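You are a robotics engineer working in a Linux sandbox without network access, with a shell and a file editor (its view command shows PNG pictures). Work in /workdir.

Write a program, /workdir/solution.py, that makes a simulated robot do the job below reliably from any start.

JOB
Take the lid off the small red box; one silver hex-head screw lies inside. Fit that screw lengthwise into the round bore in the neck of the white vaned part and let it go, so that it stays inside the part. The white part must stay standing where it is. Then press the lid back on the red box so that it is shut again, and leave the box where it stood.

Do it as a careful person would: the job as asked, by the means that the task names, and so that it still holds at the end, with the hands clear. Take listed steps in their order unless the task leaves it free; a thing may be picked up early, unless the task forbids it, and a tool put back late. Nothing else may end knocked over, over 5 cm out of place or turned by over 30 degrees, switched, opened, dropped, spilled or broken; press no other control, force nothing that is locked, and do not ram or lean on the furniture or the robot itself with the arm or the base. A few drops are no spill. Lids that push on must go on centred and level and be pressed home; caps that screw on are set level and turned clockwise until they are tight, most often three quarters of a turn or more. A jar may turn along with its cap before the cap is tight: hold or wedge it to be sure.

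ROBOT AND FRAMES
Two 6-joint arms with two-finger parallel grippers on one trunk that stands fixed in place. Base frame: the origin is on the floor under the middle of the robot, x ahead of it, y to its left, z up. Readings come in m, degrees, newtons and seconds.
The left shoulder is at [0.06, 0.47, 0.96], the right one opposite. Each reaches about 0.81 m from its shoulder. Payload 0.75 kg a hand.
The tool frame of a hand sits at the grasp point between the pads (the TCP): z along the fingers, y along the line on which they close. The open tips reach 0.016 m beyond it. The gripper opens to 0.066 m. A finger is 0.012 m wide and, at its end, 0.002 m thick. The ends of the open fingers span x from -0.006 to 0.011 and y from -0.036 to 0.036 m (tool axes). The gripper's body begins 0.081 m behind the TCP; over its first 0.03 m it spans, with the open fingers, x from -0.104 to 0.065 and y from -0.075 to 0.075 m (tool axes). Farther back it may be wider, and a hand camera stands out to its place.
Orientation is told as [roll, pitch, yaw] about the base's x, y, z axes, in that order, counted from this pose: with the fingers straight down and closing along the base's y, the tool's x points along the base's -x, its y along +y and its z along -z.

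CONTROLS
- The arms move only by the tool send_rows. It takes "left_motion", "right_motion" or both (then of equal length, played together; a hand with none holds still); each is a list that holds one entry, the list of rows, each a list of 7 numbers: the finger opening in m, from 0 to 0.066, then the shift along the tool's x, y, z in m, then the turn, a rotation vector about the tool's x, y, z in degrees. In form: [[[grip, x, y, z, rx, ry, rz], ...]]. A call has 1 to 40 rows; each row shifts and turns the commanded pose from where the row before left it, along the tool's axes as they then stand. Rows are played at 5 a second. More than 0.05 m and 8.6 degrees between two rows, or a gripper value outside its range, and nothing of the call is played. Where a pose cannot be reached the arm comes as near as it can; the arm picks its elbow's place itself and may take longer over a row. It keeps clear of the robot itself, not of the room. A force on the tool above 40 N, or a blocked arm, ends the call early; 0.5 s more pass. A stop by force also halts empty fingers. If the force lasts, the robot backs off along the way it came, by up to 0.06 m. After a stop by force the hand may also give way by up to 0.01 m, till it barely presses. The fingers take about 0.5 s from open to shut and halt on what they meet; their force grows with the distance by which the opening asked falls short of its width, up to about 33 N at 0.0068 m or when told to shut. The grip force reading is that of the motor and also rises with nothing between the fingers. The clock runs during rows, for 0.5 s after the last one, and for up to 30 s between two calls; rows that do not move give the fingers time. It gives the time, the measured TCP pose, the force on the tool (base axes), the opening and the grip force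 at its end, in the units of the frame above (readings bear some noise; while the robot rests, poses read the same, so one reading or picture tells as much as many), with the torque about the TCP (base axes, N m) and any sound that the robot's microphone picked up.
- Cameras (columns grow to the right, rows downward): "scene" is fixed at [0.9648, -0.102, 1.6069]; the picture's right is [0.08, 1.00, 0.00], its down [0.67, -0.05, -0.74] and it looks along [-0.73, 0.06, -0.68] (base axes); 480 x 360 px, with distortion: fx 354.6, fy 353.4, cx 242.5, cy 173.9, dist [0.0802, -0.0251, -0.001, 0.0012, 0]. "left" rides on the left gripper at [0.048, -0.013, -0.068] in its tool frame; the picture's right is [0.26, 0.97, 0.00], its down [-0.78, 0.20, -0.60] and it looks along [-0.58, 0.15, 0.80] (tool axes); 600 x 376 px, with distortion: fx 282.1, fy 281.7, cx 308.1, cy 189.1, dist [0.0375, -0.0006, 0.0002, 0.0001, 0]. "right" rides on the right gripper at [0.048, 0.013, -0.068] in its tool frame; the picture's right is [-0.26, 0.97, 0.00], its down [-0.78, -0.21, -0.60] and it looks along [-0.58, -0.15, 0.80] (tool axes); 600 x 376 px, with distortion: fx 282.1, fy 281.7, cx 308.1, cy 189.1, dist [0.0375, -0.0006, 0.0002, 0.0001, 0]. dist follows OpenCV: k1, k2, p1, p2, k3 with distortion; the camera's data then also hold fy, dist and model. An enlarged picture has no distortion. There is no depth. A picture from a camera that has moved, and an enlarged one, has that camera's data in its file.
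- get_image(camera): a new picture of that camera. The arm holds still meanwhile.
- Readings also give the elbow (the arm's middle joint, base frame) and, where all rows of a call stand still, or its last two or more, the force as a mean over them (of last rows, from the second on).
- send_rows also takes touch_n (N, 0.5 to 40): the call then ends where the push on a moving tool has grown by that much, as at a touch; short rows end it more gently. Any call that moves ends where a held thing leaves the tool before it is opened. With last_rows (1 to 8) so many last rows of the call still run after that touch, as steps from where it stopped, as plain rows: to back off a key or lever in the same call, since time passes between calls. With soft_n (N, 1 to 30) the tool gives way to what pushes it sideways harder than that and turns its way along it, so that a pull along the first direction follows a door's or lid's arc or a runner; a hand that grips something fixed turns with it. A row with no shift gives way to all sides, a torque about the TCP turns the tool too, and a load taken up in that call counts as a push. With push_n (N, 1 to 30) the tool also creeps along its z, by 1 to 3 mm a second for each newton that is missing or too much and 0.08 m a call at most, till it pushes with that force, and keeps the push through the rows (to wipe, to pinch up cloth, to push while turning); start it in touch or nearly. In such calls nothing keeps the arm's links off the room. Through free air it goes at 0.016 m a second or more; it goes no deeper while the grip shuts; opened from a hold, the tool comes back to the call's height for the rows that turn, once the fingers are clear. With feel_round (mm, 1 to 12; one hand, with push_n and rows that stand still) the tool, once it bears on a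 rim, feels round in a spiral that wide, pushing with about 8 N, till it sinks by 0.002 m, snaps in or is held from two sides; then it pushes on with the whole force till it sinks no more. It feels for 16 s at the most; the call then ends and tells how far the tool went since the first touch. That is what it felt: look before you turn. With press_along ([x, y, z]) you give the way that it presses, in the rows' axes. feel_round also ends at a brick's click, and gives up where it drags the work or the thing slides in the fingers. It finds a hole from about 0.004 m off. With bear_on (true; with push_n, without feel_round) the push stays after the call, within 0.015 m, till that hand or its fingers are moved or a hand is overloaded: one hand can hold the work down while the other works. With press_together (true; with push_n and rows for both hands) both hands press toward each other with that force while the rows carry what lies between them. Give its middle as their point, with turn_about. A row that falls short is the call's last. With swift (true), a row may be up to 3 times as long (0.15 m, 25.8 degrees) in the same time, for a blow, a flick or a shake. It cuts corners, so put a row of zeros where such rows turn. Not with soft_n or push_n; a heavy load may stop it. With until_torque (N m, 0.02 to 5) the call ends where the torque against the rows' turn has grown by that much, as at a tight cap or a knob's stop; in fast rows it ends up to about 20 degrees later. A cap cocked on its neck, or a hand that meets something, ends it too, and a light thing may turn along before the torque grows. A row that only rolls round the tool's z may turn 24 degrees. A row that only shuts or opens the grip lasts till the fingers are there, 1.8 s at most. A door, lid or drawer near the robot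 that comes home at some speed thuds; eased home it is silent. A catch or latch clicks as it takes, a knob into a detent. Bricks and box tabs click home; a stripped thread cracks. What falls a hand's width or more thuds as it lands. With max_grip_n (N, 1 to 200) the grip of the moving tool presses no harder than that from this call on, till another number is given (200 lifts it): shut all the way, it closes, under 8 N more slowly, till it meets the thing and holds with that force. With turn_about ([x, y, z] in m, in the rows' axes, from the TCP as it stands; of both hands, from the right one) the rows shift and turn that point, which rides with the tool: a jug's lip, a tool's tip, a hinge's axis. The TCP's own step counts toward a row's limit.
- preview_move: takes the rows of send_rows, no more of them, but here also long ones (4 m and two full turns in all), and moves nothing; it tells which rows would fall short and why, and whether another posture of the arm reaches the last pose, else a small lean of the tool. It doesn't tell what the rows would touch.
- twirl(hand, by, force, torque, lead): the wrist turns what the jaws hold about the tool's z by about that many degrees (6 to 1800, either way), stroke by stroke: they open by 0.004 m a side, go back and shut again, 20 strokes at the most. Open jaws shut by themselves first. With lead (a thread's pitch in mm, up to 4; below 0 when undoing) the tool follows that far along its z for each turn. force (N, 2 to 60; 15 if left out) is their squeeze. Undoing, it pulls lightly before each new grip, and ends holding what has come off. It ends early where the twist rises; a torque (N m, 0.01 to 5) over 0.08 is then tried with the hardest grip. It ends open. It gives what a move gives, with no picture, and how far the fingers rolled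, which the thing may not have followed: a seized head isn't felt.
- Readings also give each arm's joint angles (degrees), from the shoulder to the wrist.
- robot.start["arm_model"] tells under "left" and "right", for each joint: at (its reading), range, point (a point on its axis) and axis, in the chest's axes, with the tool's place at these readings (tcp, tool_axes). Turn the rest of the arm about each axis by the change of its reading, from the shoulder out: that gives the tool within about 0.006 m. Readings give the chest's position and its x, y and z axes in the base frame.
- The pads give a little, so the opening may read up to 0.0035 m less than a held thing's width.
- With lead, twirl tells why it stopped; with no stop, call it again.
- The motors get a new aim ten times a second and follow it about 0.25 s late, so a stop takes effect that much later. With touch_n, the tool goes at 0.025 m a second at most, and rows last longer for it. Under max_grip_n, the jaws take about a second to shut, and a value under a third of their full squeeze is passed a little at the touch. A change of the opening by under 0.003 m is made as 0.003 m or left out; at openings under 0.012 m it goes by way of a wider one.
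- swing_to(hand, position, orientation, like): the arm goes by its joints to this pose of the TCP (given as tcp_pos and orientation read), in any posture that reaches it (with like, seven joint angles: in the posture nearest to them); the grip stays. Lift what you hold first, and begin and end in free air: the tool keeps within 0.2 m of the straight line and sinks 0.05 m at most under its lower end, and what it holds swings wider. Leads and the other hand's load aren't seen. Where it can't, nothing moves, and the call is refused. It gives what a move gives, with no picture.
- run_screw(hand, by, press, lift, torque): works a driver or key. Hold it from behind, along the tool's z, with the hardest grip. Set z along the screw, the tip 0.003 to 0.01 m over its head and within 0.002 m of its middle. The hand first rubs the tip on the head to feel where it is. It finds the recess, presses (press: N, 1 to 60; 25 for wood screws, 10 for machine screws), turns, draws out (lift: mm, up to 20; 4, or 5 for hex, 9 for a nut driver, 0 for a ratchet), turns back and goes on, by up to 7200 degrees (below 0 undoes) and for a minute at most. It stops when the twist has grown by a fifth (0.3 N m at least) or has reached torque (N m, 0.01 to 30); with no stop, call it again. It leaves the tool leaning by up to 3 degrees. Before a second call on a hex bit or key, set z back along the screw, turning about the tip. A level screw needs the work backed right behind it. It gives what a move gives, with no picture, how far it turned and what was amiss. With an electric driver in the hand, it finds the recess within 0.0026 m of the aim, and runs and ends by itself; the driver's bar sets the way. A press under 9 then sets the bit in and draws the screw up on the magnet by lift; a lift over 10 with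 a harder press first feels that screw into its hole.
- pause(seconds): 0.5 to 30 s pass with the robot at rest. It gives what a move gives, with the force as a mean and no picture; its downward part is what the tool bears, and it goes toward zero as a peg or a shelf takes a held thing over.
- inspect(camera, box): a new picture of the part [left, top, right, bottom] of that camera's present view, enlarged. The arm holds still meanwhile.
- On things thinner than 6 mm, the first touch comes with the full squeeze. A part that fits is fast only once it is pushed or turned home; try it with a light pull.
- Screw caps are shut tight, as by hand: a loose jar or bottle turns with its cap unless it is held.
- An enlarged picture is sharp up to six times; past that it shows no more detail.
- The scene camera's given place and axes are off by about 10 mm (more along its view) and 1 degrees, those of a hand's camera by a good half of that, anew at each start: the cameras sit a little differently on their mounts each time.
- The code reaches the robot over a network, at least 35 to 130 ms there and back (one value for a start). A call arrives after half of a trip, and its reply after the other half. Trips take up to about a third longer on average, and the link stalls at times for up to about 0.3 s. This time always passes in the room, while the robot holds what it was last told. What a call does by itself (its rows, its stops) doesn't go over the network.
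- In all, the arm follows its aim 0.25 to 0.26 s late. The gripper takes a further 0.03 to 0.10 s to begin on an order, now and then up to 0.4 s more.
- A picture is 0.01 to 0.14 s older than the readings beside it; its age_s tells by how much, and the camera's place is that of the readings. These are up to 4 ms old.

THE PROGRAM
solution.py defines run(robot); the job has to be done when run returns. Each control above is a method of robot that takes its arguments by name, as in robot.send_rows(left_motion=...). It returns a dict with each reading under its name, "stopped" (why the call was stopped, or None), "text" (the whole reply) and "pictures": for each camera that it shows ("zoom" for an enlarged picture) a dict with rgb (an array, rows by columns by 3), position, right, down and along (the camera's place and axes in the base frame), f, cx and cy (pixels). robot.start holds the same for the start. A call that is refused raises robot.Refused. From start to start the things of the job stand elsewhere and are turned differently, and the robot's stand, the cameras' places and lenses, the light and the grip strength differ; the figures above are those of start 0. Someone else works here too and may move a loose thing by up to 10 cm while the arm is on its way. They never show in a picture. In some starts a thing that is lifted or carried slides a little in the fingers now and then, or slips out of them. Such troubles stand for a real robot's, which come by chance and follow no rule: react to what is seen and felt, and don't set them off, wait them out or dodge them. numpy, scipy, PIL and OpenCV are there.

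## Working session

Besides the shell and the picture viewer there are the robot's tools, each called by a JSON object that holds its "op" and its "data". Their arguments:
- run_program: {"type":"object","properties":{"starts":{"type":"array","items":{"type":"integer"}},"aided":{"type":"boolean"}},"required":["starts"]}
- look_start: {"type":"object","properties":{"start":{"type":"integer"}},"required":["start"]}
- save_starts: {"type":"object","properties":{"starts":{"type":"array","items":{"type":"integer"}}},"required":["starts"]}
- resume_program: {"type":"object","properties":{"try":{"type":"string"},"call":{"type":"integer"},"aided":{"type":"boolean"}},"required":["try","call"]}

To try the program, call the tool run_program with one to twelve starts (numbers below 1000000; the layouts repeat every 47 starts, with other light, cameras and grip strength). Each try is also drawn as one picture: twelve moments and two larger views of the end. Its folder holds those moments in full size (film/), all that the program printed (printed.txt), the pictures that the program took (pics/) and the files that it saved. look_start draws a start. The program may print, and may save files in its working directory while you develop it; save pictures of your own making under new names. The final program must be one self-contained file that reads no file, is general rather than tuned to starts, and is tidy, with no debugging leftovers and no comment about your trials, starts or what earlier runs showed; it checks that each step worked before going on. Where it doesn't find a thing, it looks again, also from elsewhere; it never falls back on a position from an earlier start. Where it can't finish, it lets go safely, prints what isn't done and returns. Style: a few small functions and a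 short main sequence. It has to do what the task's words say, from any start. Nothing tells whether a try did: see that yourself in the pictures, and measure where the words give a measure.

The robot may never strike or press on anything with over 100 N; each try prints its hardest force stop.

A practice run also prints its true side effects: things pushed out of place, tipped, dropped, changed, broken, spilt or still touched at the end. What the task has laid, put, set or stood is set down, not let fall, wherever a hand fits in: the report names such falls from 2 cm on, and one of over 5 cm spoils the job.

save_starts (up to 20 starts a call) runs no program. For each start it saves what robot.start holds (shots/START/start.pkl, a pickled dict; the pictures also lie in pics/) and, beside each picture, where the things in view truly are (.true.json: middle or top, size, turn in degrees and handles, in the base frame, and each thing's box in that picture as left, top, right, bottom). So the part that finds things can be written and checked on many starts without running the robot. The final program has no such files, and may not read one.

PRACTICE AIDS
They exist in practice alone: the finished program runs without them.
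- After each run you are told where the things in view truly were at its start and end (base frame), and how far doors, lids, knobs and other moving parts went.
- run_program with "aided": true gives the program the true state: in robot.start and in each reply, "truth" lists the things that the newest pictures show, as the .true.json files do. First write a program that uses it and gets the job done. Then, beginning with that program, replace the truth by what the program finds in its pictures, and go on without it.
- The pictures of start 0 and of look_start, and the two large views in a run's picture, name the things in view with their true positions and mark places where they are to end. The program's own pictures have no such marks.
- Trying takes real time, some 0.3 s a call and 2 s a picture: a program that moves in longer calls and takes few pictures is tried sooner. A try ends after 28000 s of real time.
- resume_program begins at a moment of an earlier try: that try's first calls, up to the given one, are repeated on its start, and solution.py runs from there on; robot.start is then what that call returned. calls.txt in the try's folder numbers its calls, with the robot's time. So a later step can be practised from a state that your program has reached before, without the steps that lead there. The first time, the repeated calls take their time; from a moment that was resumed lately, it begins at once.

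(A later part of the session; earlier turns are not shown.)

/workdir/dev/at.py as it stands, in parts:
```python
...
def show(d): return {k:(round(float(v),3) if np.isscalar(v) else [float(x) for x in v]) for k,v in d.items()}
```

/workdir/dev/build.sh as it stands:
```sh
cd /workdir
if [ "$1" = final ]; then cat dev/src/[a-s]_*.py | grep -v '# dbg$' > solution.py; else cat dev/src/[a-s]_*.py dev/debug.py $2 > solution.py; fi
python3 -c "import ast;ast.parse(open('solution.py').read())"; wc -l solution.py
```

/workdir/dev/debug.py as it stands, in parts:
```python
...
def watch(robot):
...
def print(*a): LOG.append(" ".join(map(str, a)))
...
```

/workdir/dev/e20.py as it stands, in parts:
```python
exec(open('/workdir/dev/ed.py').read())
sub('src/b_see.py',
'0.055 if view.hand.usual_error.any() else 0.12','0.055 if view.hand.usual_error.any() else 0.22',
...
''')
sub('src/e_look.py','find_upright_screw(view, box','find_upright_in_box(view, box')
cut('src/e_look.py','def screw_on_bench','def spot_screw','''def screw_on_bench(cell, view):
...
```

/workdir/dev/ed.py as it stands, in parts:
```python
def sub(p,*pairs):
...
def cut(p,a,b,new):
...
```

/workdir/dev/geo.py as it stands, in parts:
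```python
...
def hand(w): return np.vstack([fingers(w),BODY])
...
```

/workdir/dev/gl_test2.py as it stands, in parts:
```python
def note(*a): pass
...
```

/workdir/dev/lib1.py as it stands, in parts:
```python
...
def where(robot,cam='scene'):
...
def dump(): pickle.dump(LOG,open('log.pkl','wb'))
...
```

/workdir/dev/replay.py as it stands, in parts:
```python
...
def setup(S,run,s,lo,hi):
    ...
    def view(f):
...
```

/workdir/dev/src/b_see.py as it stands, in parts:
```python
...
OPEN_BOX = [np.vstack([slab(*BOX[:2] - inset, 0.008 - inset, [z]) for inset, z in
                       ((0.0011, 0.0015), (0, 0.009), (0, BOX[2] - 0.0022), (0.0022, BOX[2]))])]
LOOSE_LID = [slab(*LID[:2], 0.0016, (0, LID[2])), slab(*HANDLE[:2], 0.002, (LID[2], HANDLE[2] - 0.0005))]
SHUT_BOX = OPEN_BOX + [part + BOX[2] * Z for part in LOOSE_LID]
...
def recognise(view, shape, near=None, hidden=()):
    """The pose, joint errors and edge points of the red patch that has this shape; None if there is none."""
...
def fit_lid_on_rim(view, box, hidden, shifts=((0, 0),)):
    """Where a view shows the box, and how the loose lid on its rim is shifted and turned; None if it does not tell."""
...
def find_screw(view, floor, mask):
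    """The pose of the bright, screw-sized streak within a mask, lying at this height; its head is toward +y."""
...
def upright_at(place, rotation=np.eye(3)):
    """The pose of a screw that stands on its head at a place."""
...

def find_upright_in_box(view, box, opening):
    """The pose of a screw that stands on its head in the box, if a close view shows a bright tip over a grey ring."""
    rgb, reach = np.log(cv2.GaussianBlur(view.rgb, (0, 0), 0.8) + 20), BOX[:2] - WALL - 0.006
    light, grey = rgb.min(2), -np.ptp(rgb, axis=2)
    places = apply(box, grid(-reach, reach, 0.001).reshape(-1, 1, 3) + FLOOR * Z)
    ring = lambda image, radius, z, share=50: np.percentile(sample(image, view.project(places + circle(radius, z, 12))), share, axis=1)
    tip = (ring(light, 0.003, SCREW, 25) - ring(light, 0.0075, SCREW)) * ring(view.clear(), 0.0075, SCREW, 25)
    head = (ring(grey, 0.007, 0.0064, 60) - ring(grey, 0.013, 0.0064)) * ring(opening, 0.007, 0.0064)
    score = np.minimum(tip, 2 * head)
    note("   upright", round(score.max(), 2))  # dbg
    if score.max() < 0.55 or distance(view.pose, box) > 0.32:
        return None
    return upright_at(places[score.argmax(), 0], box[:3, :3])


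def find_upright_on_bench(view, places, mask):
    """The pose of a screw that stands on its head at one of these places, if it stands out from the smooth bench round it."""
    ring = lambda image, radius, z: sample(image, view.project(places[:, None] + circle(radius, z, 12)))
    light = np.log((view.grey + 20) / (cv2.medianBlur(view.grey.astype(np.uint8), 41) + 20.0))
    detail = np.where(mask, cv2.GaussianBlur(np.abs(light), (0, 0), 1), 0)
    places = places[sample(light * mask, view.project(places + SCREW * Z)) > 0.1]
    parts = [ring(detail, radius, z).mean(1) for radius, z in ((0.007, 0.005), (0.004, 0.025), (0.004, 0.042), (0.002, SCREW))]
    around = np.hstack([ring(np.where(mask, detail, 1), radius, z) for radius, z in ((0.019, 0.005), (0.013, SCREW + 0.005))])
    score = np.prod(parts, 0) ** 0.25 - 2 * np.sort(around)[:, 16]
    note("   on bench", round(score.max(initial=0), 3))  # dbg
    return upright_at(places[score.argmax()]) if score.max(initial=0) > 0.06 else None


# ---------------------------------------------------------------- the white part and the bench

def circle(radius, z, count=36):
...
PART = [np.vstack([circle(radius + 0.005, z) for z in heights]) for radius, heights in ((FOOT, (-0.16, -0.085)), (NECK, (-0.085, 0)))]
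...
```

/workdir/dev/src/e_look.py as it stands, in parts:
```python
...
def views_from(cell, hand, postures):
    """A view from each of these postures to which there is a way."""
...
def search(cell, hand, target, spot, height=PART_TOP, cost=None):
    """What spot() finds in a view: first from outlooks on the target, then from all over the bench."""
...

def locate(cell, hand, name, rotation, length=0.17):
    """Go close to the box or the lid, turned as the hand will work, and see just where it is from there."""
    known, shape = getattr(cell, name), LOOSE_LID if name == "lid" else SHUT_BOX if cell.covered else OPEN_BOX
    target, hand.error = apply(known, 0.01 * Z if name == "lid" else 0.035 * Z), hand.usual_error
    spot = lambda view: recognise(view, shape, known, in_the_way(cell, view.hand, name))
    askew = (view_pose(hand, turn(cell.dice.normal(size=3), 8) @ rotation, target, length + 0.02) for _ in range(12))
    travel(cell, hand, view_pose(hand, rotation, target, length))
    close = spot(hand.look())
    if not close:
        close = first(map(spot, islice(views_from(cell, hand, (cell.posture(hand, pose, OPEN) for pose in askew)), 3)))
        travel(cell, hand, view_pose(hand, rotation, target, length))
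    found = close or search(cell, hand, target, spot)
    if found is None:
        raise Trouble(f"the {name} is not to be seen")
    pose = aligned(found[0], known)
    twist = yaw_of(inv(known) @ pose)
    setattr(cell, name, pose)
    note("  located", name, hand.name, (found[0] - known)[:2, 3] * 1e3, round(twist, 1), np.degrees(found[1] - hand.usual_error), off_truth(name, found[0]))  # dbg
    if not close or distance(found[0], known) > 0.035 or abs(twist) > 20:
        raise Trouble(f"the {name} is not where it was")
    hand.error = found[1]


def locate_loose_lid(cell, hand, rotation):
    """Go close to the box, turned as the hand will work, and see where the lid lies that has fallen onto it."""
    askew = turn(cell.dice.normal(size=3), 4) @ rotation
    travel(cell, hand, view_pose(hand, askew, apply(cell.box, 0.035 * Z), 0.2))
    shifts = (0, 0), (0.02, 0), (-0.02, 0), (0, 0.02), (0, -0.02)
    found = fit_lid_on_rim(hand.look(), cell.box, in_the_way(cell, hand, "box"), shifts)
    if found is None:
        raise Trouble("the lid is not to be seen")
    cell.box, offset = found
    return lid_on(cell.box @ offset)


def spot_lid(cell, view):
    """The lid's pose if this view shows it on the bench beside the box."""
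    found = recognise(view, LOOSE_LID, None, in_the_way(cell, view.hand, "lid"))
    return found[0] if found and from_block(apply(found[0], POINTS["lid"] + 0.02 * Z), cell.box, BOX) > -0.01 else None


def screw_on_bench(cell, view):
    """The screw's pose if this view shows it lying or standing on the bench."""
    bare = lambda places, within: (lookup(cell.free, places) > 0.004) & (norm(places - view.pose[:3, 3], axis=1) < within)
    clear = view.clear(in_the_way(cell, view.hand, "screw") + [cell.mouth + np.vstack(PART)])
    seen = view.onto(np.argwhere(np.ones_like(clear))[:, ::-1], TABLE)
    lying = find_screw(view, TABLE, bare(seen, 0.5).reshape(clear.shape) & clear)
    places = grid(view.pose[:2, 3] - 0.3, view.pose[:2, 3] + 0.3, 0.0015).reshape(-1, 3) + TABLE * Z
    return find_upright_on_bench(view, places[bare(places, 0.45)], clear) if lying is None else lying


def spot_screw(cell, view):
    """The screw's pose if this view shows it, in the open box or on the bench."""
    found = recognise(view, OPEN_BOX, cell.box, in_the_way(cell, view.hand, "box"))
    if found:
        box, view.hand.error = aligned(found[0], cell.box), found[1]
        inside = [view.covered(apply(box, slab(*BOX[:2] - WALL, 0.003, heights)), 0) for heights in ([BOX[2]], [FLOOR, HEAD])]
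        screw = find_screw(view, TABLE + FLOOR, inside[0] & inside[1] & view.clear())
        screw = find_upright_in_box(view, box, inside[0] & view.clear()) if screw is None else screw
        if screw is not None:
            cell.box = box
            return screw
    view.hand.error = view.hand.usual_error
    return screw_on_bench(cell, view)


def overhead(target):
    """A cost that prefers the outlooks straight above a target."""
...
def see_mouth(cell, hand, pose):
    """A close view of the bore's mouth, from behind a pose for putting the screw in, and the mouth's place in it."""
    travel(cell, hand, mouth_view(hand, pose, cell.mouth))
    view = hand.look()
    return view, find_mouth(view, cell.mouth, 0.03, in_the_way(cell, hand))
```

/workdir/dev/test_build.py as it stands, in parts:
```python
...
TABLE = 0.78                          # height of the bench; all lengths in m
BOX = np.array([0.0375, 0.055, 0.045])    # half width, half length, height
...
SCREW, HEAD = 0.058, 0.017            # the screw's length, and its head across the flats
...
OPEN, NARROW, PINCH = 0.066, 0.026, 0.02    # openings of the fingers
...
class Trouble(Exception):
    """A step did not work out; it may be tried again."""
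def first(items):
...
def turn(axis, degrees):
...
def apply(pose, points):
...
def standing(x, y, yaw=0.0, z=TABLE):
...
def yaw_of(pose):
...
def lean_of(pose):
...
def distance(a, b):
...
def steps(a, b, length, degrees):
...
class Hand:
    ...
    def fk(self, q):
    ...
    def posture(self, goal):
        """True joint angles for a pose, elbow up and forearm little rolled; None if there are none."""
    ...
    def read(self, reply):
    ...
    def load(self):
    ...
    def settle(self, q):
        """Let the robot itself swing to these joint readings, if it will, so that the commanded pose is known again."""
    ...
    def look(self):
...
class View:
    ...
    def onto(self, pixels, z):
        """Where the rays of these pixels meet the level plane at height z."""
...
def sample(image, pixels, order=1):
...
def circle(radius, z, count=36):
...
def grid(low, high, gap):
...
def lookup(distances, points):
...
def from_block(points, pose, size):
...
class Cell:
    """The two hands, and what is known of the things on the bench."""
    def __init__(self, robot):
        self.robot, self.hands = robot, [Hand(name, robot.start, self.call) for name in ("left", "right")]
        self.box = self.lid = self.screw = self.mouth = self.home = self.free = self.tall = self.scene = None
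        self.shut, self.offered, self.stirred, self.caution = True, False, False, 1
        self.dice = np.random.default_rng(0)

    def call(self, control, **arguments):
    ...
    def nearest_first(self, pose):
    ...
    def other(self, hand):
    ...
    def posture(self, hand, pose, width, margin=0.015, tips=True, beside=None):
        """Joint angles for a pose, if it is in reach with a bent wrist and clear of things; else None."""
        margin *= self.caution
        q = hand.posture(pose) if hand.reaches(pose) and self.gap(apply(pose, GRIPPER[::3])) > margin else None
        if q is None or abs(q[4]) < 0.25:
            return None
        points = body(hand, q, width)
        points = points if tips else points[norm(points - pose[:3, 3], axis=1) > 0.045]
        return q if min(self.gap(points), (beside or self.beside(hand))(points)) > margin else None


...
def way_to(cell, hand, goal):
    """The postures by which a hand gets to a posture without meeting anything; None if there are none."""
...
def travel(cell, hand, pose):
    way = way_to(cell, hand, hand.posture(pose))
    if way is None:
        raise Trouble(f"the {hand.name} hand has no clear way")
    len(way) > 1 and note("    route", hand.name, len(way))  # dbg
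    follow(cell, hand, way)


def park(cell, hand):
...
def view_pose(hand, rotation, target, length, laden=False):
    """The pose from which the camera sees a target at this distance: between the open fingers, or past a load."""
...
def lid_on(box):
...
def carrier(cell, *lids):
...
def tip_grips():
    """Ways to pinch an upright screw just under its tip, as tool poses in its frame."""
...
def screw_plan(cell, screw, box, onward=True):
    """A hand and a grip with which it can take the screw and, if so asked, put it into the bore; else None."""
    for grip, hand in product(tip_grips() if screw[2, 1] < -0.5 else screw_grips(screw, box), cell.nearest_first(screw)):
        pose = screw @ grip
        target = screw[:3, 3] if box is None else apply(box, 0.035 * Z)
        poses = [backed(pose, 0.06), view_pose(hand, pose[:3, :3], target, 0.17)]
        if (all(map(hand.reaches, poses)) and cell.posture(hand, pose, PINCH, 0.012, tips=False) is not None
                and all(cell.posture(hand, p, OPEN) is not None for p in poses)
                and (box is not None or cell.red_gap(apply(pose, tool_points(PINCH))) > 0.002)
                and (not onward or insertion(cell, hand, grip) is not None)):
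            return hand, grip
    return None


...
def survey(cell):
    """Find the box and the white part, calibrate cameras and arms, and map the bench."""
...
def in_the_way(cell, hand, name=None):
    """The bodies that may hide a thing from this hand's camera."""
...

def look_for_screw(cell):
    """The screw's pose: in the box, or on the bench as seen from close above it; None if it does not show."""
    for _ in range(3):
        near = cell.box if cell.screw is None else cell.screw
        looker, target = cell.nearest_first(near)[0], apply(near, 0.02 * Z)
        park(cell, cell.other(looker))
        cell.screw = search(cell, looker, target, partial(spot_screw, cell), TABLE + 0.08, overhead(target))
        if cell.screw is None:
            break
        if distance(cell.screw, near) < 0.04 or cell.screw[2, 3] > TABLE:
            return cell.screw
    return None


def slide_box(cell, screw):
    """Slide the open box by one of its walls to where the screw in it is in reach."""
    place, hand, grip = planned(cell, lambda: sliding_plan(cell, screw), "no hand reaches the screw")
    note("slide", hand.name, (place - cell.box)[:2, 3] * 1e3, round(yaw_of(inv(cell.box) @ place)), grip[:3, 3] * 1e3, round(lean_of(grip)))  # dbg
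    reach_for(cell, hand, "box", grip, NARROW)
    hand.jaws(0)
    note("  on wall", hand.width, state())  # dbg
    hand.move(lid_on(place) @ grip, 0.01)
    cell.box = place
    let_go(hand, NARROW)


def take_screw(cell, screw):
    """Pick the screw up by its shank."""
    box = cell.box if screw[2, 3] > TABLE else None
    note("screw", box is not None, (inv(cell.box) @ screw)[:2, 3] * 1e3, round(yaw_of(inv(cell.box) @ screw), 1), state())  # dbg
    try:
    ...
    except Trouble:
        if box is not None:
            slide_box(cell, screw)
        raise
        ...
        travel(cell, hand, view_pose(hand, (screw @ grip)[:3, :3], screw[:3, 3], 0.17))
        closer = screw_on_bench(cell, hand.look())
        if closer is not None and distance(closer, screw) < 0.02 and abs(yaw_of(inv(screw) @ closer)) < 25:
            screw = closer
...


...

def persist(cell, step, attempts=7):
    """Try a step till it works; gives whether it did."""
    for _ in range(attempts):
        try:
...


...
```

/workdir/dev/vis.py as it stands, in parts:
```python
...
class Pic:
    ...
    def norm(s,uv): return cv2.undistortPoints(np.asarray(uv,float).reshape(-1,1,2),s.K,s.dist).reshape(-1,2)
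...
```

```bash
cd /workdir/dev && cat > r_up2.py <<'E'
from replay import *
S=load('/workdir/dev/test_build.py'); S.note=lambda *a:0; S.true_offset=lambda b:0
data=[]
for s in map(int,sys.argv[2:]):
    cell,views=setup(S,142,s,0,0)
    vs=views(1,999)
    survey(S,cell,vs[:6],vs[6:16],False)
    cell.lid=S.standing(.496,.185,0) if s==320 else None
    for v in (vs if s==320 else vs[:36]):
        clear=v.clear(S.in_the_way(cell,v.hand,"screw")+[cell.mouth+np.vstack(S.PART)])
        places=S.grid(v.pose[:2,3]-0.3,v.pose[:2,3]+0.3,0.0015).reshape(-1,3)+S.TABLE*S.Z
        ok=(S.lookup(cell.free,places)>0.004)&(S.norm(places-v.pose[:3,3],axis=1)<0.47)
        data.append((s,v.name[:-4],v.grey.astype(np.float16),np.packbits(clear),v.K,v.pose,np.packbits(ok)))
pickle.dump(data,open(sys.argv[1],'wb'))
E
python3 r_up2.py /tmp/u1.pkl 320 313 & python3 r_up2.py /tmp/u2.pkl 316 319 314 322; wait
cat > r_up3.py <<'E'
from replay import *
S=load('/workdir/dev/test_build.py'); globals().update({k:v for k,v in S.__dict__.items() if not k.startswith('__')})
def score(view,places,mask):
    ring = lambda image, radius, z: sample(image, view.project(places[:, None] + circle(radius, z, 12)))
    light = np.log((view.grey + 20) / (cv2.medianBlur(view.grey.astype(np.uint8), 41) + 20.0))
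    detail = np.where(mask, cv2.GaussianBlur(np.minimum(np.abs(light), 0.15), (0, 0), 1), 0)
    sight = places - view.pose[:3, 3]
    places = places[(sample(light * mask, view.project(places + SCREW * Z)) > 0.1) & (norm(sight[:, :2], axis=1) > -0.3 * sight[:, 2])]
    if not len(places): return 0,np.zeros(3),0
    parts = [np.median(ring(detail, radius, z),1) for radius, z in ((0.007, 0.005), (0.004, 0.02), (0.004, 0.032), (0.004, 0.044), (0.002, SCREW))]
    around = np.hstack([ring(np.where(mask, detail, 1), radius, z) for radius, z in ((0.019, 0.005), (0.013, SCREW + 0.005))])
    a=np.sort(around)[:, 16]
    sc = np.min(parts, 0)+ (parts[0]+parts[-1])/4 - 3 * a
    i=sc.argmax(); return sc[i],places[i],(np.array(parts)[:,i].round(2),a[i].round(3))
T,F=[],[]
for s,name,grey,clear,K,pose,ok in pickle.load(open('/tmp/u1.pkl','rb'))+pickle.load(open('/tmp/u2.pkl','rb')):
    v=types.SimpleNamespace(grey=grey.astype(np.float32),pose=pose)
    def project(points,K=K,pose=pose):
        p=apply(inv(pose),points)@K.T; return p[...,:2]/np.maximum(p[...,2:],0.005)
    v.project=project
    mask=np.unpackbits(clear)[:grey.size].reshape(grey.shape)>0
    places=grid(pose[:2,3]-0.3,pose[:2,3]+0.3,0.0015).reshape(-1,3)+TABLE*Z; places=places[np.unpackbits(ok)[:len(places)]>0]
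    sc,p,info=score(v,places,mask)
    (T if s==320 and int(name[:3])>220 and norm(p[:2]-[.373,-.063])<0.025 else F).append((round(float(sc),3),s,name,(p[:2]*1e3).round(),round(norm(p-pose[:3,3]),2),info))
print('true'); [print(*t) for t in sorted(T,key=lambda t:-t[0])]
print('false',len(F)); [print(*t) for t in sorted(F,key=lambda t:-t[0])[:16]]
E
python3 r_up3.py
```

```text
true
0.105 320 367_right [374. -73.] 0.47 (array([0.13, 0.1 , 0.13, 0.11, 0.14], dtype=float32), np.float32(0.023))
0.103 320 254_right [375. -73.] 0.47 (array([0.13, 0.11, 0.1 , 0.09, 0.11], dtype=float32), np.float32(0.015))
0.074 320 305_right [376. -70.] 0.45 (array([0.13, 0.14, 0.13, 0.13, 0.14], dtype=float32), np.float32(0.04))
0.072 320 267_left [372. -58.] 0.28 (array([0.14, 0.1 , 0.12, 0.08, 0.12], dtype=float32), np.float32(0.026))
0.069 320 380_left [374. -63.] 0.4 (array([0.1 , 0.09, 0.07, 0.07, 0.14], dtype=float32), np.float32(0.019))
0.068 320 294_right [373. -74.] 0.47 (array([0.13, 0.07, 0.13, 0.08, 0.14], dtype=float32), np.float32(0.024))
0.068 320 364_right [375. -68.] 0.42 (array([0.12, 0.1 , 0.1 , 0.11, 0.13], dtype=float32), np.float32(0.031))
0.068 320 375_right [376. -66.] 0.41 (array([0.12, 0.14, 0.11, 0.1 , 0.1 ], dtype=float32), np.float32(0.028))
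0.067 320 252_right [373. -72.] 0.42 (array([0.13, 0.14, 0.14, 0.11, 0.11], dtype=float32), np.float32(0.035))
0.062 320 226_left [362. -53.] 0.37 (array([0.1 , 0.07, 0.09, 0.09, 0.14], dtype=float32), np.float32(0.022))
0.05 320 308_left [376. -63.] 0.4 (array([0.11, 0.08, 0.11, 0.11, 0.11], dtype=float32), np.float32(0.028))
0.047 320 278_left [364. -48.] 0.34 (array([0.12, 0.11, 0.11, 0.12, 0.14], dtype=float32), np.float32(0.042))
0.04 320 303_right [376. -65.] 0.41 (array([0.09, 0.1 , 0.08, 0.09, 0.1 ], dtype=float32), np.float32(0.03))
0.037 320 377_right [376. -70.] 0.45 (array([0.13, 0.13, 0.09, 0.1 , 0.11], dtype=float32), np.float32(0.037))
0.035 320 317_right [373. -68.] 0.41 (array([0.1 , 0.09, 0.08, 0.06, 0.14], dtype=float32), np.float32(0.03))
0.033 320 292_right [375. -67.] 0.42 (array([0.12, 0.12, 0.07, 0.08, 0.12], dtype=float32), np.float32(0.032))
0.025 320 390_right [375. -66.] 0.41 (array([0.11, 0.08, 0.07, 0.07, 0.12], dtype=float32), np.float32(0.033))
0.024 320 275_left [372. -52.] 0.35 (array([0.14, 0.1 , 0.05, 0.1 , 0.12], dtype=float32), np.float32(0.031))
0.015 320 315_right [373. -65.] 0.4 (array([0.08, 0.09, 0.1 , 0.1 , 0.12], dtype=float32), np.float32(0.041))
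0.013 320 388_right [379. -62.] 0.4 (array([0.11, 0.08, 0.08, 0.08, 0.08], dtype=float32), np.float32(0.039))
-0.023 320 320_right [376. -68.] 0.45 (array([0.  , 0.  , 0.  , 0.  , 0.04], dtype=float32), np.float32(0.011))
false 230
0.125 320 165_right [380. -90.] 0.16 (array([0.12, 0.14, 0.13, 0.14, 0.15], dtype=float32), np.float32(0.021))
0.104 316 222_right [377. 191.] 0.28 (array([0.13, 0.15, 0.14, 0.14, 0.13], dtype=float32), np.float32(0.031))
0.07 320 038_left [235. -35.] 0.33 (array([0.14, 0.14, 0.1 , 0.11, 0.12], dtype=float32), np.float32(0.032))
0.064 313 067_left [428. 359.] 0.41 (array([0.12, 0.14, 0.14, 0.12, 0.11], dtype=float32), np.float32(0.033))
0.05 313 135_left [376.  35.] 0.17 (array([0.12, 0.13, 0.14, 0.14, 0.12], dtype=float32), np.float32(0.044))
0.045 322 053_right [ 329. -207.] 0.36 (array([0.1 , 0.1 , 0.1 , 0.11, 0.13], dtype=float32), np.float32(0.037))
0.037 320 244_left [316. 417.] 0.45 (array([0.08, 0.13, 0.11, 0.1 , 0.08], dtype=float32), np.float32(0.027))
0.036 316 016_right [308. -69.] 0.38 (array([0.02, 0.02, 0.02, 0.03, 0.15], dtype=float32), np.float32(0.007))
0.036 314 241_right [504.   2.] 0.29 (array([0.09, 0.12, 0.1 , 0.14, 0.15], dtype=float32), np.float32(0.039))
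0.032 316 240_right [ 577. -194.] 0.26 (array([0.13, 0.15, 0.15, 0.15, 0.15], dtype=float32), np.float32(0.054))
0.029 316 209_right [409. 186.] 0.28 (array([0.14, 0.15, 0.15, 0.15, 0.14], dtype=float32), np.float32(0.06))
0.029 319 228_right [346. 159.] 0.39 (array([0.1 , 0.13, 0.13, 0.14, 0.14], dtype=float32), np.float32(0.042))
0.028 320 299_left [315. 422.] 0.42 (array([0.11, 0.13, 0.11, 0.1 , 0.11], dtype=float32), np.float32(0.041))
0.028 316 203_right [314. 229.] 0.3 (array([0.01, 0.01, 0.01, 0.06, 0.15], dtype=float32), np.float32(0.005))
0.027 319 075_left [378. 252.] 0.43 (array([0.1 , 0.14, 0.14, 0.1 , 0.09], dtype=float32), np.float32(0.035))
0.026 319 014_right [303. 121.] 0.42 (array([0.01, 0.01, 0.01, 0.01, 0.15], dtype=float32), np.float32(0.008))
```

```bash
cd /workdir/dev && cat > e21.py <<'E'
exec(open('/workdir/dev/ed.py').read())
cut('src/b_see.py','def find_upright_on_bench','# ---------------------------------------------------------------- the white part','''def find_upright_on_bench(view, places, mask):
    """The place among these at which a slanting view shows a standing screw against the smooth bench; None if there is none."""
    light, sight = np.log((view.grey + 20) / (cv2.medianBlur(view.grey.astype(np.uint8), 41) + 20.0)), places - view.pose[:3, 3]
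    detail = cv2.GaussianBlur(np.minimum(np.abs(light), 0.15), (0, 0), 1)
    places = places[(sample(light * mask, view.project(places + SCREW * Z)) > 0.1) & (norm(sight[:, :2], axis=1) > -0.3 * sight[:, 2])]
    ring = lambda image, radius, z: sample(image, view.project(places[:, None] + circle(radius, z, 12)))
    rings = (0.007, 0.005), (0.004, 0.02), (0.004, 0.032), (0.004, 0.044), (0.002, SCREW)
    head, *shank, tip = (np.median(ring(detail * mask, radius, z), 1) for radius, z in rings)
    around = np.hstack([ring(np.where(mask, detail, 1), radius, z) for radius, z in ((0.019, 0.005), (0.013, SCREW + 0.005))])
    score = np.min([head, *shank, tip], 0) + (head + tip) / 4 - 3 * np.sort(around)[:, 16]
    note("   on bench", round(score.max(initial=0), 3))  # dbg
    return places[score.argmax()] if score.max(initial=0) > 0.03 else None


''')
cut('src/e_look.py','def screw_on_bench','def spot_screw','''def bench_mask(cell, view):
    return view.clear(in_the_way(cell, view.hand, "screw") + [cell.mouth + np.vstack(PART)])


def lying_on_bench(cell, view):
    places = view.onto(np.argwhere(np.ones_like(view.valid))[:, ::-1], TABLE)
    bare = (lookup(cell.free, places) > 0.004) & (norm(places - view.pose[:3, 3], axis=1) < 0.5)
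    return find_screw(view, TABLE, bare.reshape(view.valid.shape) & bench_mask(cell, view))


def upright_on_bench(cell, views, around, span, quorum):
    """The pose of a screw that stands on the bench within a span round a place, if so many of the views agree on it."""
    places = grid(around[:2] - span, around[:2] + span, 0.0015).reshape(-1, 3) + TABLE * Z
    places = places[lookup(cell.free, places) > 0.004]
    finds = (find_upright_on_bench(view, places[norm(places - view.pose[:3, 3], axis=1) < 0.47], bench_mask(cell, view)) for view in views)
    finds = [place for place in finds if place is not None]
    agreed = max(([b for b in finds if norm(a - b) < 0.015] for a in finds), key=len, default=[])
    return upright_at(np.mean(agreed, 0)) if len(agreed) >= quorum else None


''')
sub('src/e_look.py','return screw_on_bench(cell, view)','return lying_on_bench(cell, view)')
cut('src/e_look.py','def locate(cell','    found = close or search','''def look_closely(cell, hand, rotation, target, length, spot):
    """What spot() finds from close behind a target, with the hand turned as it will work or else a little askew."""
    askew = (view_pose(hand, turn(cell.dice.normal(size=3), 8) @ rotation, target, length + 0.02) for _ in range(12))
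    hand.error = hand.usual_error
    travel(cell, hand, view_pose(hand, rotation, target, length))
    found = spot(hand.look())
    if not found:
        found = first(map(spot, islice(views_from(cell, hand, (cell.posture(hand, pose, OPEN) for pose in askew)), 3)))
        travel(cell, hand, view_pose(hand, rotation, target, length))
    return found


def locate(cell, hand, name, rotation, length=0.17):
    """Go close to the box or the lid and see just where it is from there."""
    known, shape = getattr(cell, name), LOOSE_LID if name == "lid" else SHUT_BOX if cell.covered else OPEN_BOX
    target = apply(known, 0.01 * Z if name == "lid" else 0.035 * Z)
    spot = lambda view: recognise(view, shape, known, in_the_way(cell, view.hand, name))
    close = look_closely(cell, hand, rotation, target, length, spot)
''')
cut('src/e_look.py','def locate_loose_lid','def spot_lid','''def locate_loose_lid(cell, hand, rotation):
    """Go close to the box and see where the lid lies that has fallen onto it."""
    known, target, shifts = cell.box, apply(cell.box, 0.035 * Z), ((0, 0), (0.02, 0), (-0.02, 0), (0, 0.02), (0, -0.02))
    spot = lambda view: fit_lid_on_rim(view, known, in_the_way(cell, view.hand, "box"), shifts)
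    close = look_closely(cell, hand, rotation, target, 0.17, spot)
    found = close or search(cell, hand, target, spot)
    if found is None:
        raise Trouble("the lid is not to be seen")
    cell.box, offset = found
    if not close or distance(cell.box, known) > 0.025 or abs(yaw_of(inv(known) @ cell.box)) > 20:
        raise Trouble("the box is not where it was")
    return lid_on(cell.box @ offset)


''')
cut('src/f_job.py','def look_for_screw','def slide_box','''def in_box(cell, screw):
    return from_block(apply(screw, [HEAD / 2 * Z]), cell.box, BOX) < 0


def look_for_screw(cell):
    """The screw's pose: in the box, lying on the bench as seen from close above it, or standing there; None if it does not show."""
    def spot(view):
        views.append(view)
        return spot_screw(cell, view)

    for _ in range(3):
        near, views = cell.box if cell.screw is None else cell.screw, []
        looker, target = cell.nearest_first(near)[0], apply(near, 0.02 * Z)
        park(cell, cell.other(looker))
        cell.screw = search(cell, looker, target, spot, TABLE + 0.08, overhead(target))
        if cell.screw is None:
            return upright_on_bench(cell, views, target, 0.35, 3)
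        if distance(cell.screw, near) < 0.04 or in_box(cell, cell.screw):
            return cell.screw
    return None


''')
sub('src/f_job.py','box = cell.box if screw[2, 3] > TABLE else None','box = cell.box if in_box(cell, screw) else None',
'''        closer = screw_on_bench(cell, hand.look())
''','''        view = hand.look()
        closer = upright_on_bench(cell, [view], screw[:3, 3], 0.025, 1) if is_upright(screw) else lying_on_bench(cell, view)
''','attempts=7','attempts=10',
'''    """Try a step till it works; gives whether it did."""
''','''    """Try a step till it works; gives whether it did."""
''')
sub('src/d_plan.py','tip_grips() if screw[2, 1] < -0.5 else','tip_grips() if is_upright(screw) else')
sub('src/b_see.py','def find_upright_in_box','''def is_upright(screw):
    return screw[2, 1] < -0.5


def find_upright_in_box''')
sub('src/c_room.py',
'''        self.dice = np.random.default_rng(0)
''','''        self.dice, self.barred = np.random.default_rng(0), []    # the hands and poses for which no way was found
''',
'''        margin *= self.caution
''','''        margin *= self.caution
        if self.caution > 0.5 and any(hand is who and len(steps(pose, where, 0.02, 6)) == 1 for who, where in self.barred):
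            return None
''',
'''    if way is None:
        raise Trouble(f"the {hand.name} hand has no clear way")''','''    if way is None:
        cell.barred.append((hand, pose))
        raise Trouble(f"the {hand.name} hand has no clear way")''')
E
python3 e21.py && cd .. && cat dev/src/[a-s]_*.py > dev/test_build.py && cd dev && cat > r_up.py <<'E'
from replay import *
import time
S=load('/workdir/dev/test_build.py'); last={}
S.note=lambda *a: last.__setitem__(a[0].strip(),a[1:]); S.true_offset=lambda b:0
n=lambda v:int(v.name.split('_')[0])
for s in map(int,sys.argv[1:]):
    cell,views=setup(S,142,s,0,0)
    vs=views(1,999)
    survey(S,cell,vs[:6],vs[6:16],False)
    if s==320:
        cell.lid=S.standing(.496,.185,0)
        for lo,hi in ((220,254),(265,320),(325,392)):
            t=time.time(); r=S.upright_on_bench(cell,[v for v in vs if lo<=n(v)<=hi],cell.box[:3,3],0.35,3); print(lo,hi,r is not None and S.apply(r,S.HEAD/2*S.Z),time.time()-t)
        t=time.time(); p=S.screw_plan(cell,r,None); print('plan',p and (p[0].name,S.lean_of(r@p[1])),S.in_box(cell,r),time.time()-t)
        p=p or S.screw_plan(cell,r,None,False); print('plan',p and (p[0].name,S.lean_of(r@p[1])))
        print('way',S.way_to(cell,p[0],p[0].posture(S.view_pose(p[0],(r@p[1])[:3,:3],r[:3,3],0.17))) is not None)
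    else:
        print(s,[S.upright_on_bench(cell,vs[i:i+22],cell.box[:3,3],0.35,3) is not None for i in range(0,min(len(vs),88),22)])
        if s==313:
            cell.box=S.standing(.4237,.0022,20.2); cell.shut=False
            for _ in range(3):
                h,g=S.carrier(cell,S.lid_on(cell.box)); pose=S.view_pose(h,(cell.box@g)[:3,:3],S.apply(cell.box,0.035*S.Z),0.17)
                print(h.name,S.lean_of(g),S.way_to(cell,h,h.posture(pose)) is not None,h.posture(S.view_pose(h,(cell.box@g)[:3,:3],S.apply(cell.box,0.035*S.Z),0.2)) is not None); cell.barred.append((h,pose))
        for v in ([v for v in vs if n(v)==109] if s==313 else vs[-1:]):
            b=S.recognise(v,S.SHUT_BOX,cell.box)[0]
            for d in (0,.02):
                f=S.fit_lid_on_rim(v,S.standing(b[0,3]+d,b[1,3]-d,S.yaw_of(b)+d*1000),[],((0, 0), (0.02, 0), (-0.02, 0), (0, 0.02), (0, -0.02)))
                print('  rim',v.name,f and (((f[0]@f[1])-b)[:2,3].round(4),round(S.yaw_of(S.inv(b)@f[0]@f[1]),1),f[1][:2,3].round(4)))
E
python3 r_up.py 320 319 314 > a.txt 2>&1 & python3 r_up.py 313 316 322 > b.txt 2>&1; wait; cat a.txt b.txt; grep -n "" ../runs/142_start322/calls.txt | sed -n '60,140p' | cut -d: -f2 | tr '\n' ';'
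```

```text
220 254 False 0.4345364570617676
265 320 [ 0.37355998 -0.06751811  0.809     ] 0.975719690322876
325 392 [ 0.37470284 -0.06794668  0.809     ] 0.6847898960113525
plan ('left', np.float64(14.999999999999996)) False 0.06785702705383301
plan ('left', np.float64(14.999999999999996))
way True
319 [False, False]
  rim 334_right.png (array([-0.0008,  0.0012]), np.float64(-0.2), array([0.0002, 0.0002]))
  rim 334_right.png (array([-0.0008,  0.0012]), np.float64(-0.2), array([0.0002, 0.0002]))
314 [False, False]
  rim 278_right.png (array([ 0.003 , -0.0013]), np.float64(0.2), array([0.0001, 0.0006]))
  rim 278_right.png (array([ 0.003 , -0.0013]), np.float64(0.2), array([0.0001, 0.0006]))
313 [False, False, False, False]
left 11.999999999999988 True False
right 11.999999999999988 True True
right 11.999999999999988 True False
  rim 109_right.png (array([-0.0003, -0.0015]), np.float64(0.0), array([-0.0004,  0.0001]))
  rim 109_right.png (array([-0.0003, -0.0015]), np.float64(0.0), array([-0.0004,  0.0001]))
316 [False, False]
  rim 272_right.png (array([ 0.0016, -0.0006]), np.float64(0.1), array([-0.0001,  0.0001]))
  rim 272_right.png (array([ 0.0016, -0.0006]), np.float64(0.1), array([-0.0001,  0.0001]))
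322 [False, False]
  rim 264_right.png (array([-0.0003,  0.0006]), np.float64(-0.0), array([-0.0001, -0.0003]))
  rim 264_right.png (array([-0.0003,  0.0006]), np.float64(-0.0), array([-0.0001, -0.0001]))
60 160.1 s send_rows;61 166.5 s send_rows;62 166.6 s get_image;63 167.6 s send_rows;64 168.4 s send_rows;65 170.0 s send_rows;66 170.8 s send_rows;67 172.3 s send_rows;68 173.7 s send_rows;69 174.5 s swing_to;70 175.3 s swing_to;71 176.3 s send_rows;72 177.2 s send_rows;73 178.2 s send_rows;74 179.6 s send_rows;75 185.9 s send_rows;76 192.3 s send_rows;77 192.4 s get_image;78 193.4 s send_rows;79 194.2 s send_rows;80 195.6 s send_rows;81 196.4 s send_rows;82 197.9 s send_rows;83 198.8 s send_rows;84 201.3 s send_rows;85 202.1 s send_rows;86 202.9 s send_rows;87 204.3 s send_rows;88 205.7 s send_rows;89 211.7 s send_rows;90 217.6 s send_rows;91 217.7 s get_image;92 218.5 s send_rows;93 219.3 s send_rows;94 220.3 s send_rows;95 221.3 s send_rows;96 222.8 s send_rows;97 229.7 s send_rows;98 229.8 s get_image;99 239.3 s send_rows;100 240.1 s send_rows;101 240.2 s get_image;102 241.6 s send_rows;103 241.7 s get_image;104 243.1 s send_rows;105 243.2 s get_image;106 244.7 s send_rows;107 244.8 s get_image;108 246.2 s send_rows;109 246.3 s get_image;110 247.7 s send_rows;111 247.8 s get_image;112 249.5 s send_rows;113 249.5 s get_image;114 250.8 s send_rows;115 250.8 s get_image;116 251.9 s send_rows;117 252.7 s send_rows;118 254.1 s send_rows;119 254.8 s send_rows;120 256.0 s send_rows;121 256.8 s send_rows;122 257.8 s send_rows;123 259.0 s send_rows;124 260.0 s send_rows;125 261.0 s send_rows;126 261.8 s send_rows;127 263.0 s send_rows;128 263.8 s swing_to;129 264.6 s swing_to;130 266.4 s send_rows;131 275.7 s send_rows;132 280.1 s send_rows;133 281.1 s send_rows;134 285.9 s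 send_rows;135 287.1 s send_rows;136 288.4 s send_rows;137 289.2 s send_rows;138 290.2 s send_rows;139 291.6 s send_rows;140 296.6 s send_rows;
```

View /workdir/runs/142_start322/film.png

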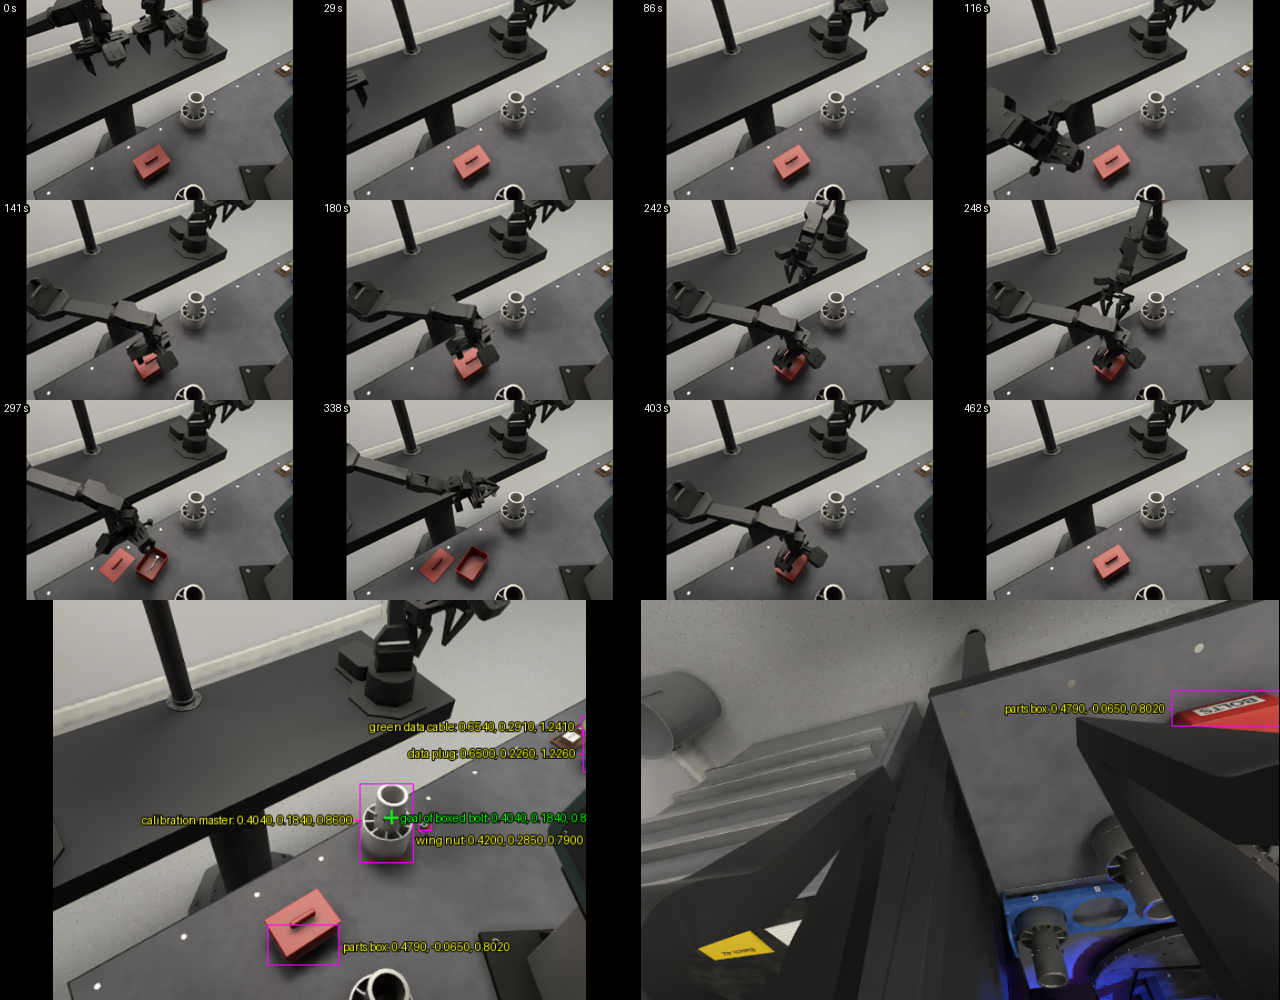

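```bash
cd /workdir/dev && cat mkres.py | head -40; sed -n '215,262p' ../runs/142_start320/calls.txt | tr '\n' ';'
```

```text
import pickle,sys,base64,zlib,glob
run=glob.glob('/workdir/runs/'+sys.argv[1])[0]; n=int(sys.argv[2]); steps=sys.argv[3]
st,P=pickle.load(open(run+'/looks.pkl','rb')); S,free,tall=pickle.load(open(run+'/states.pkl','rb'))
for k in('left','right'): st['pictures'][k]=dict(st['pictures'][k],rgb=None)
blob=base64.b64encode(zlib.compress(pickle.dumps(dict(st=st,s=S[n+1],free=free,tall=tall)))).decode()
open('/workdir/dev/x_res.py','w').write(f'''BLOB = "{blob}"
def _run(robot):
    d = pickle.loads(__import__("zlib").decompress(__import__("base64").b64decode(BLOB))); s = d["s"]
    robot = watch(robot); now = robot.start; robot.start = d["st"]; cell = Cell(robot)
    cell.free, cell.tall = d["free"], d["tall"]
    cell.box, cell.lid, cell.mouth, cell.shut, cell.home = s['box'], s['lid'], s['mouth'], s['shut'], s['home']
    for h, e in zip(cell.hands, s['hands']):
        for k in ("error", "usual_error", "camera", "thing", "hold", "grip"): setattr(h, k, e[k])
        h.white = 150; h.read(now); h.aim = h.fk(h.q); h.settle(h.q)
    to_do = [{steps}]
    while to_do and persist(cell, to_do[0]):
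        to_do.pop(0)
    persist(cell, withdraw, 3)
    print(to_do)
''')
215 518.1 s send_rows;216 518.2 s get_image;217 521.4 s send_rows;218 521.4 s get_image;219 524.2 s send_rows;220 524.2 s get_image;221 525.6 s send_rows;222 534.6 s send_rows;223 535.8 s send_rows;224 535.8 s get_image;225 536.8 s swing_to;226 545.4 s send_rows;227 546.6 s send_rows;228 547.4 s swing_to;229 555.1 s send_rows;230 555.1 s get_image;231 561.6 s send_rows;232 561.7 s get_image;233 567.6 s send_rows;234 567.7 s get_image;235 568.9 s send_rows;236 568.9 s get_image;237 570.3 s send_rows;238 570.3 s get_image;239 571.4 s send_rows;240 571.4 s get_image;241 580.3 s send_rows;242 582.6 s send_rows;243 582.7 s get_image;244 591.5 s send_rows;245 592.6 s send_rows;246 598.2 s send_rows;247 598.3 s get_image;248 601.5 s send_rows;249 601.5 s get_image;250 604.3 s send_rows;251 604.3 s get_image;252 605.7 s send_rows;253 611.8 s send_rows;254 611.9 s get_image;255 615.2 s send_rows;256 615.3 s get_image;257 618.1 s send_rows;258 618.1 s get_image;259 619.5 s send_rows;260 624.0 s send_rows;261 624.1 s get_image;262 626.9 s send_rows;
```

```bash
cd /workdir/dev && cat > mkres2.py <<'E'
from replay import *
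import base64,zlib
S=load('/workdir/dev/test_build.py'); S.note=lambda *a:0
s=int(sys.argv[1]); cell,views=setup(S,142,s,0,0); vs=views(1,70); survey(S,cell,vs[:6],vs[6:16],False)
st=cell.robot.start
for k in('left','right','scene'): st['pictures'][k]=dict(st['pictures'][k],rgb=None)
home=cell.box
box,lid,steps={313:(S.standing(.4237,.0022,20.2),None,'take_lid_off, fit_screw, put_lid_on, put_box_back'),320:(S.standing(.377,.08,0),S.standing(.497,.184,1),'fit_screw, put_lid_on, put_box_back')}[s]
d=dict(st=st,free=cell.free,tall=cell.tall,s=dict(box=box,lid=lid,mouth=cell.mouth,shut=False,home=home,hands=[dict(error=h.error,usual_error=h.usual_error,camera=h.camera,white=h.white) for h in cell.hands]))
blob=base64.b64encode(zlib.compress(pickle.dumps(d))).decode()
open('/workdir/dev/x_res.py','w').write(f'''BLOB = "{blob}"
def _run(robot):
    d = pickle.loads(__import__("zlib").decompress(__import__("base64").b64decode(BLOB))); s = d["s"]
    robot = watch(robot); now = robot.start; robot.start = d["st"]; cell = Cell(robot)
    cell.free, cell.tall = d["free"], d["tall"]
    cell.box, cell.lid, cell.mouth, cell.shut, cell.home = s['box'], s['lid'], s['mouth'], s['shut'], s['home']
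    for h, e in zip(cell.hands, s['hands']):
        for k in e: setattr(h, k, e[k])
        h.read(now); h.aim = h.fk(h.q); h.settle(h.q)
    to_do = [{steps}]
    while to_do and persist(cell, to_do[0]):
        to_do.pop(0)
    persist(cell, withdraw, 3)
    print(to_do)
''')
E
python3 mkres2.py 320 && cd .. && bash dev/build.sh "" dev/x_res.py
```

```text
1887 solution.py
```

{"op": "resume_program", "data": {"try": "142_start320", "call": 228, "aided": true}}

```text
start 320: the program ran to its end; ended at 943 s after 200 calls; force stops 0; side effects: none; picture: runs/145_start320/film.png
truly, at the start (base frame, m): parts box middle [0.38, 0.081, 0.802], turned -90.0 degrees; calibration master middle [0.435, 0.383, 0.86], turned -174.0 degrees; data plug middle [0.55, 0.326, 1.226], turned -120.0 degrees; green data cable middle [0.554, 0.391, 1.241]; grey trigger cable middle [0.554, 0.382, 1.27]; wing nut middle [0.32, 0.431, 0.79], turned -90.0 degrees; scanner box middle [0.705, 0.342, 1.23], turned -120.0 degrees; batch card middle [0.55, -0.67, 0.891], turned -85.0 degrees; parts box lid middle [0.38, 0.081, 0.835], turned -90.0 degrees
truly, at the end (base frame, m): parts box middle [0.376, 0.083, 0.802], turned -90.0 degrees; calibration master middle [0.435, 0.383, 0.86], turned -174.0 degrees; data plug middle [0.55, 0.326, 1.226], turned -120.0 degrees; green data cable middle [0.554, 0.391, 1.241]; grey trigger cable middle [0.554, 0.382, 1.27]; wing nut middle [0.32, 0.431, 0.79], turned -90.0 degrees; parts box lid middle [0.376, 0.083, 0.835], turned -90.0 degrees
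fit_screw: stopped in row 6 (left hand): the held thing left the tool; the commanded pose is now the measured 
fit_screw: this hand does not reach the bore
[]
cpu 17 sim 942.7 calls 200 | B(376.0 83.0 802.0 y-90 t0) L(376.0 83.0 835.0 y-90 t0) S(433.0 384.0 834.0 y-105 t94) W(435.0 383.0 860.0 y-174 t0)
```

```bash
cd /workdir; grep -vE "streak|on bench|head|route" runs/145_start320/log.txt | cut -c1-230 | head -50; cd dev; python3 mkres2.py 313 && cd .. && bash dev/build.sh "" dev/x_res.py
```

```text
  4    upright 0.15
  6    upright 0.14
  8    upright 0.06
 11    upright 0.03
 20    upright 0.14
 20    upright 0.05
 27    upright 0.05
 27    upright 0.05
 32    upright 0.1
 37    upright 0.04
 44    upright 0.09
 44    upright 0.06
 51    upright 0.06
 51 screw False [  -1.7 -156.5] 0.0 B(375.0 81.0 802.0 y-90 t0) L(496.0 185.0 790.0 y-89 t0) S(373.0 -63.0 808.0 y160 t94) W(435.0 383.0 860.0 y-174 t0)
 61   at screw left [ -0.  -31.    7.8] [  0.   55.1 -14.8] [-0.6  0.4 -1.3] B(375.0 81.0 802.0 y-90 t0) L(496.0 185.0 790.0 y-89 t0) S(373.0 -63.0 808.0 y160 t94) W(435.0 383.0 860.0 y-174 t0)
 63   gripped screw 0.0085 B(375.0 81.0 802.0 y-90 t0) L(496.0 185.0 790.0 y-89 t0) S(372.0 -64.0 808.0 y161 t94) W(435.0 383.0 860.0 y-174 t0)
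   TEXT 64 stopped in row 6 (left hand): the held thing left the tool; the commanded pose is now the measured one
fit_screw: stopped in row 6 (left hand): the held thing left the tool; the commanded pose is now the measured one
 64      B(375.0 81.0 802.0 y-90 t0) L(496.0 185.0 790.0 y-89 t0) S(339.0 -70.0 786.0 y-167 t120) W(435.0 383.0 860.0 y-174 t0)
 68 done clear_hands B(375.0 81.0 802.0 y-90 t0) L(496.0 185.0 790.0 y-89 t0) S(339.0 -70.0 786.0 y-167 t120) W(435.0 383.0 860.0 y-174 t0)
 70    upright 0.15
 72    upright 0.14
 82    upright 0.04
 85    upright 0.03
 89 screw False [ -38.5 -154.5] -75.3 B(375.0 81.0 802.0 y-90 t0) L(496.0 185.0 790.0 y-89 t0) S(339.0 -70.0 786.0 y-167 t120) W(435.0 383.0 860.0 y-174 t0)
 99   at screw right [  0.  -13.2  17.3] [  0.    7.9 -56.4] [ 0.8  0.4 -0.1] B(375.0 81.0 802.0 y-90 t0) L(496.0 185.0 790.0 y-89 t0) S(339.0 -70.0 786.0 y-167 t120) W(435.0 383.0 860.0 y-174 t0)
101   gripped screw 0.0085 B(375.0 81.0 802.0 y-90 t0) L(496.0 185.0 790.0 y-89 t0) S(340.0 -70.0 786.0 y-167 t118) W(435.0 383.0 860.0 y-174 t0)
102     caution 0.6 this hand does not reach the bore
102     caution 0.3 this hand does not reach the bore
107   laid screw [ -20. -140.] B(375.0 81.0 802.0 y-90 t0) L(496.0 185.0 790.0 y-89 t0) S(357.0 -59.0 787.0 y87 t115) W(435.0 383.0 860.0 y-174 t0)
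fit_screw: this hand does not reach the bore
110      B(375.0 81.0 802.0 y-90 t0) L(496.0 185.0 790.0 y-89 t0) S(358.0 -59.0 786.0 y87 t120) W(435.0 383.0 860.0 y-174 t0)
115 done clear_hands B(375.0 81.0 802.0 y-90 t0) L~(496.0 185.0 790.0 y-89 t0) S(358.0 -59.0 786.0 y87 t120) W(435.0 383.0 860.0 y-174 t0)
117 screw False [ -19.4 -140.7] -178.8 B(375.0 81.0 802.0 y-90 t0) L(496.0 185.0 790.0 y-89 t0) S(358.0 -59.0 786.0 y87 t120) W(435.0 383.0 860.0 y-174 t0)
127   at screw left [  0.  -13.2  17.3] [  0.    7.9 -56.4] [-0.5  0.3  0.5] B(375.0 81.0 802.0 y-90 t0) L(496.0 185.0 790.0 y-89 t0) S(358.0 -59.0 786.0 y87 t120) W(435.0 383.0 860.0 y-174 t0)
129   gripped screw 0.0083 B(375.0 81.0 802.0 y-90 t0) L(496.0 185.0 790.0 y-89 t0) S(354.0 -58.0 786.0 y86 t117) W(435.0 383.0 860.0 y-174 t0)
132    mouth [437.9 381.4 938.4] 0.79 0.61 True
140    mouth [438.7 382.5 938.3] 0.79 0.48 True
144   over bore B(375.0 81.0 802.0 y-90 t0) L(496.0 185.0 790.0 y-89 t0) S(439.0 385.0 975.0 y12 t97) W(435.0 383.0 860.0 y-174 t0)
146   in bore 0.0083 [-1.5  0.5 -0.5] B(375.0 81.0 802.0 y-90 t0) L(496.0 185.0 790.0 y-89 t0) S(438.0 385.0 935.0 y11 t97) W(435.0 383.0 860.0 y-174 t0)
148   released 0.0262 B(375.0 81.0 802.0 y-90 t0) L(496.0 185.0 790.0 y-89 t0) S(433.0 384.0 834.0 y-105 t94) W(435.0 383.0 860.0 y-174 t0)
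149   released 0.0 B(375.0 81.0 802.0 y-90 t0) L(496.0 185.0 790.0 y-89 t0) S(433.0 384.0 834.0 y-105 t94) W(435.0 383.0 860.0 y-174 t0)
153    mouth [438.  382.  938.1] 0.76 0.51 True
153    clutter [11, 0, 0, 0]
153 done fit_screw B(375.0 81.0 802.0 y-90 t0) L(496.0 185.0 790.0 y-89 t0) S(433.0 384.0 834.0 y-105 t94) W(435.0 383.0 860.0 y-174 t0)
154 shutting left 0
156   located box left [-1.3 -1.8] 0.1 [-0.  -0.  -0.   0.3  0.   0. ] ('off', array([ 0.7, -2.8]))
158    mouth [439.  381.2 938.6] 0.38 0.98 True
178   located lid left [-0.2 -1.8] 0.0 [-0.  -0.1  0.1  0.2  0.4  0. ] ('off', array([ 0.8, -2.8]))
185   gripped lid 0.0488 B(375.0 81.0 802.0 y-90 t0) L(496.0 184.0 790.0 y-89 t0) S(433.0 384.0 834.0 y-105 t94) W(435.0 383.0 860.0 y-174 t0)
1887 solution.py
```

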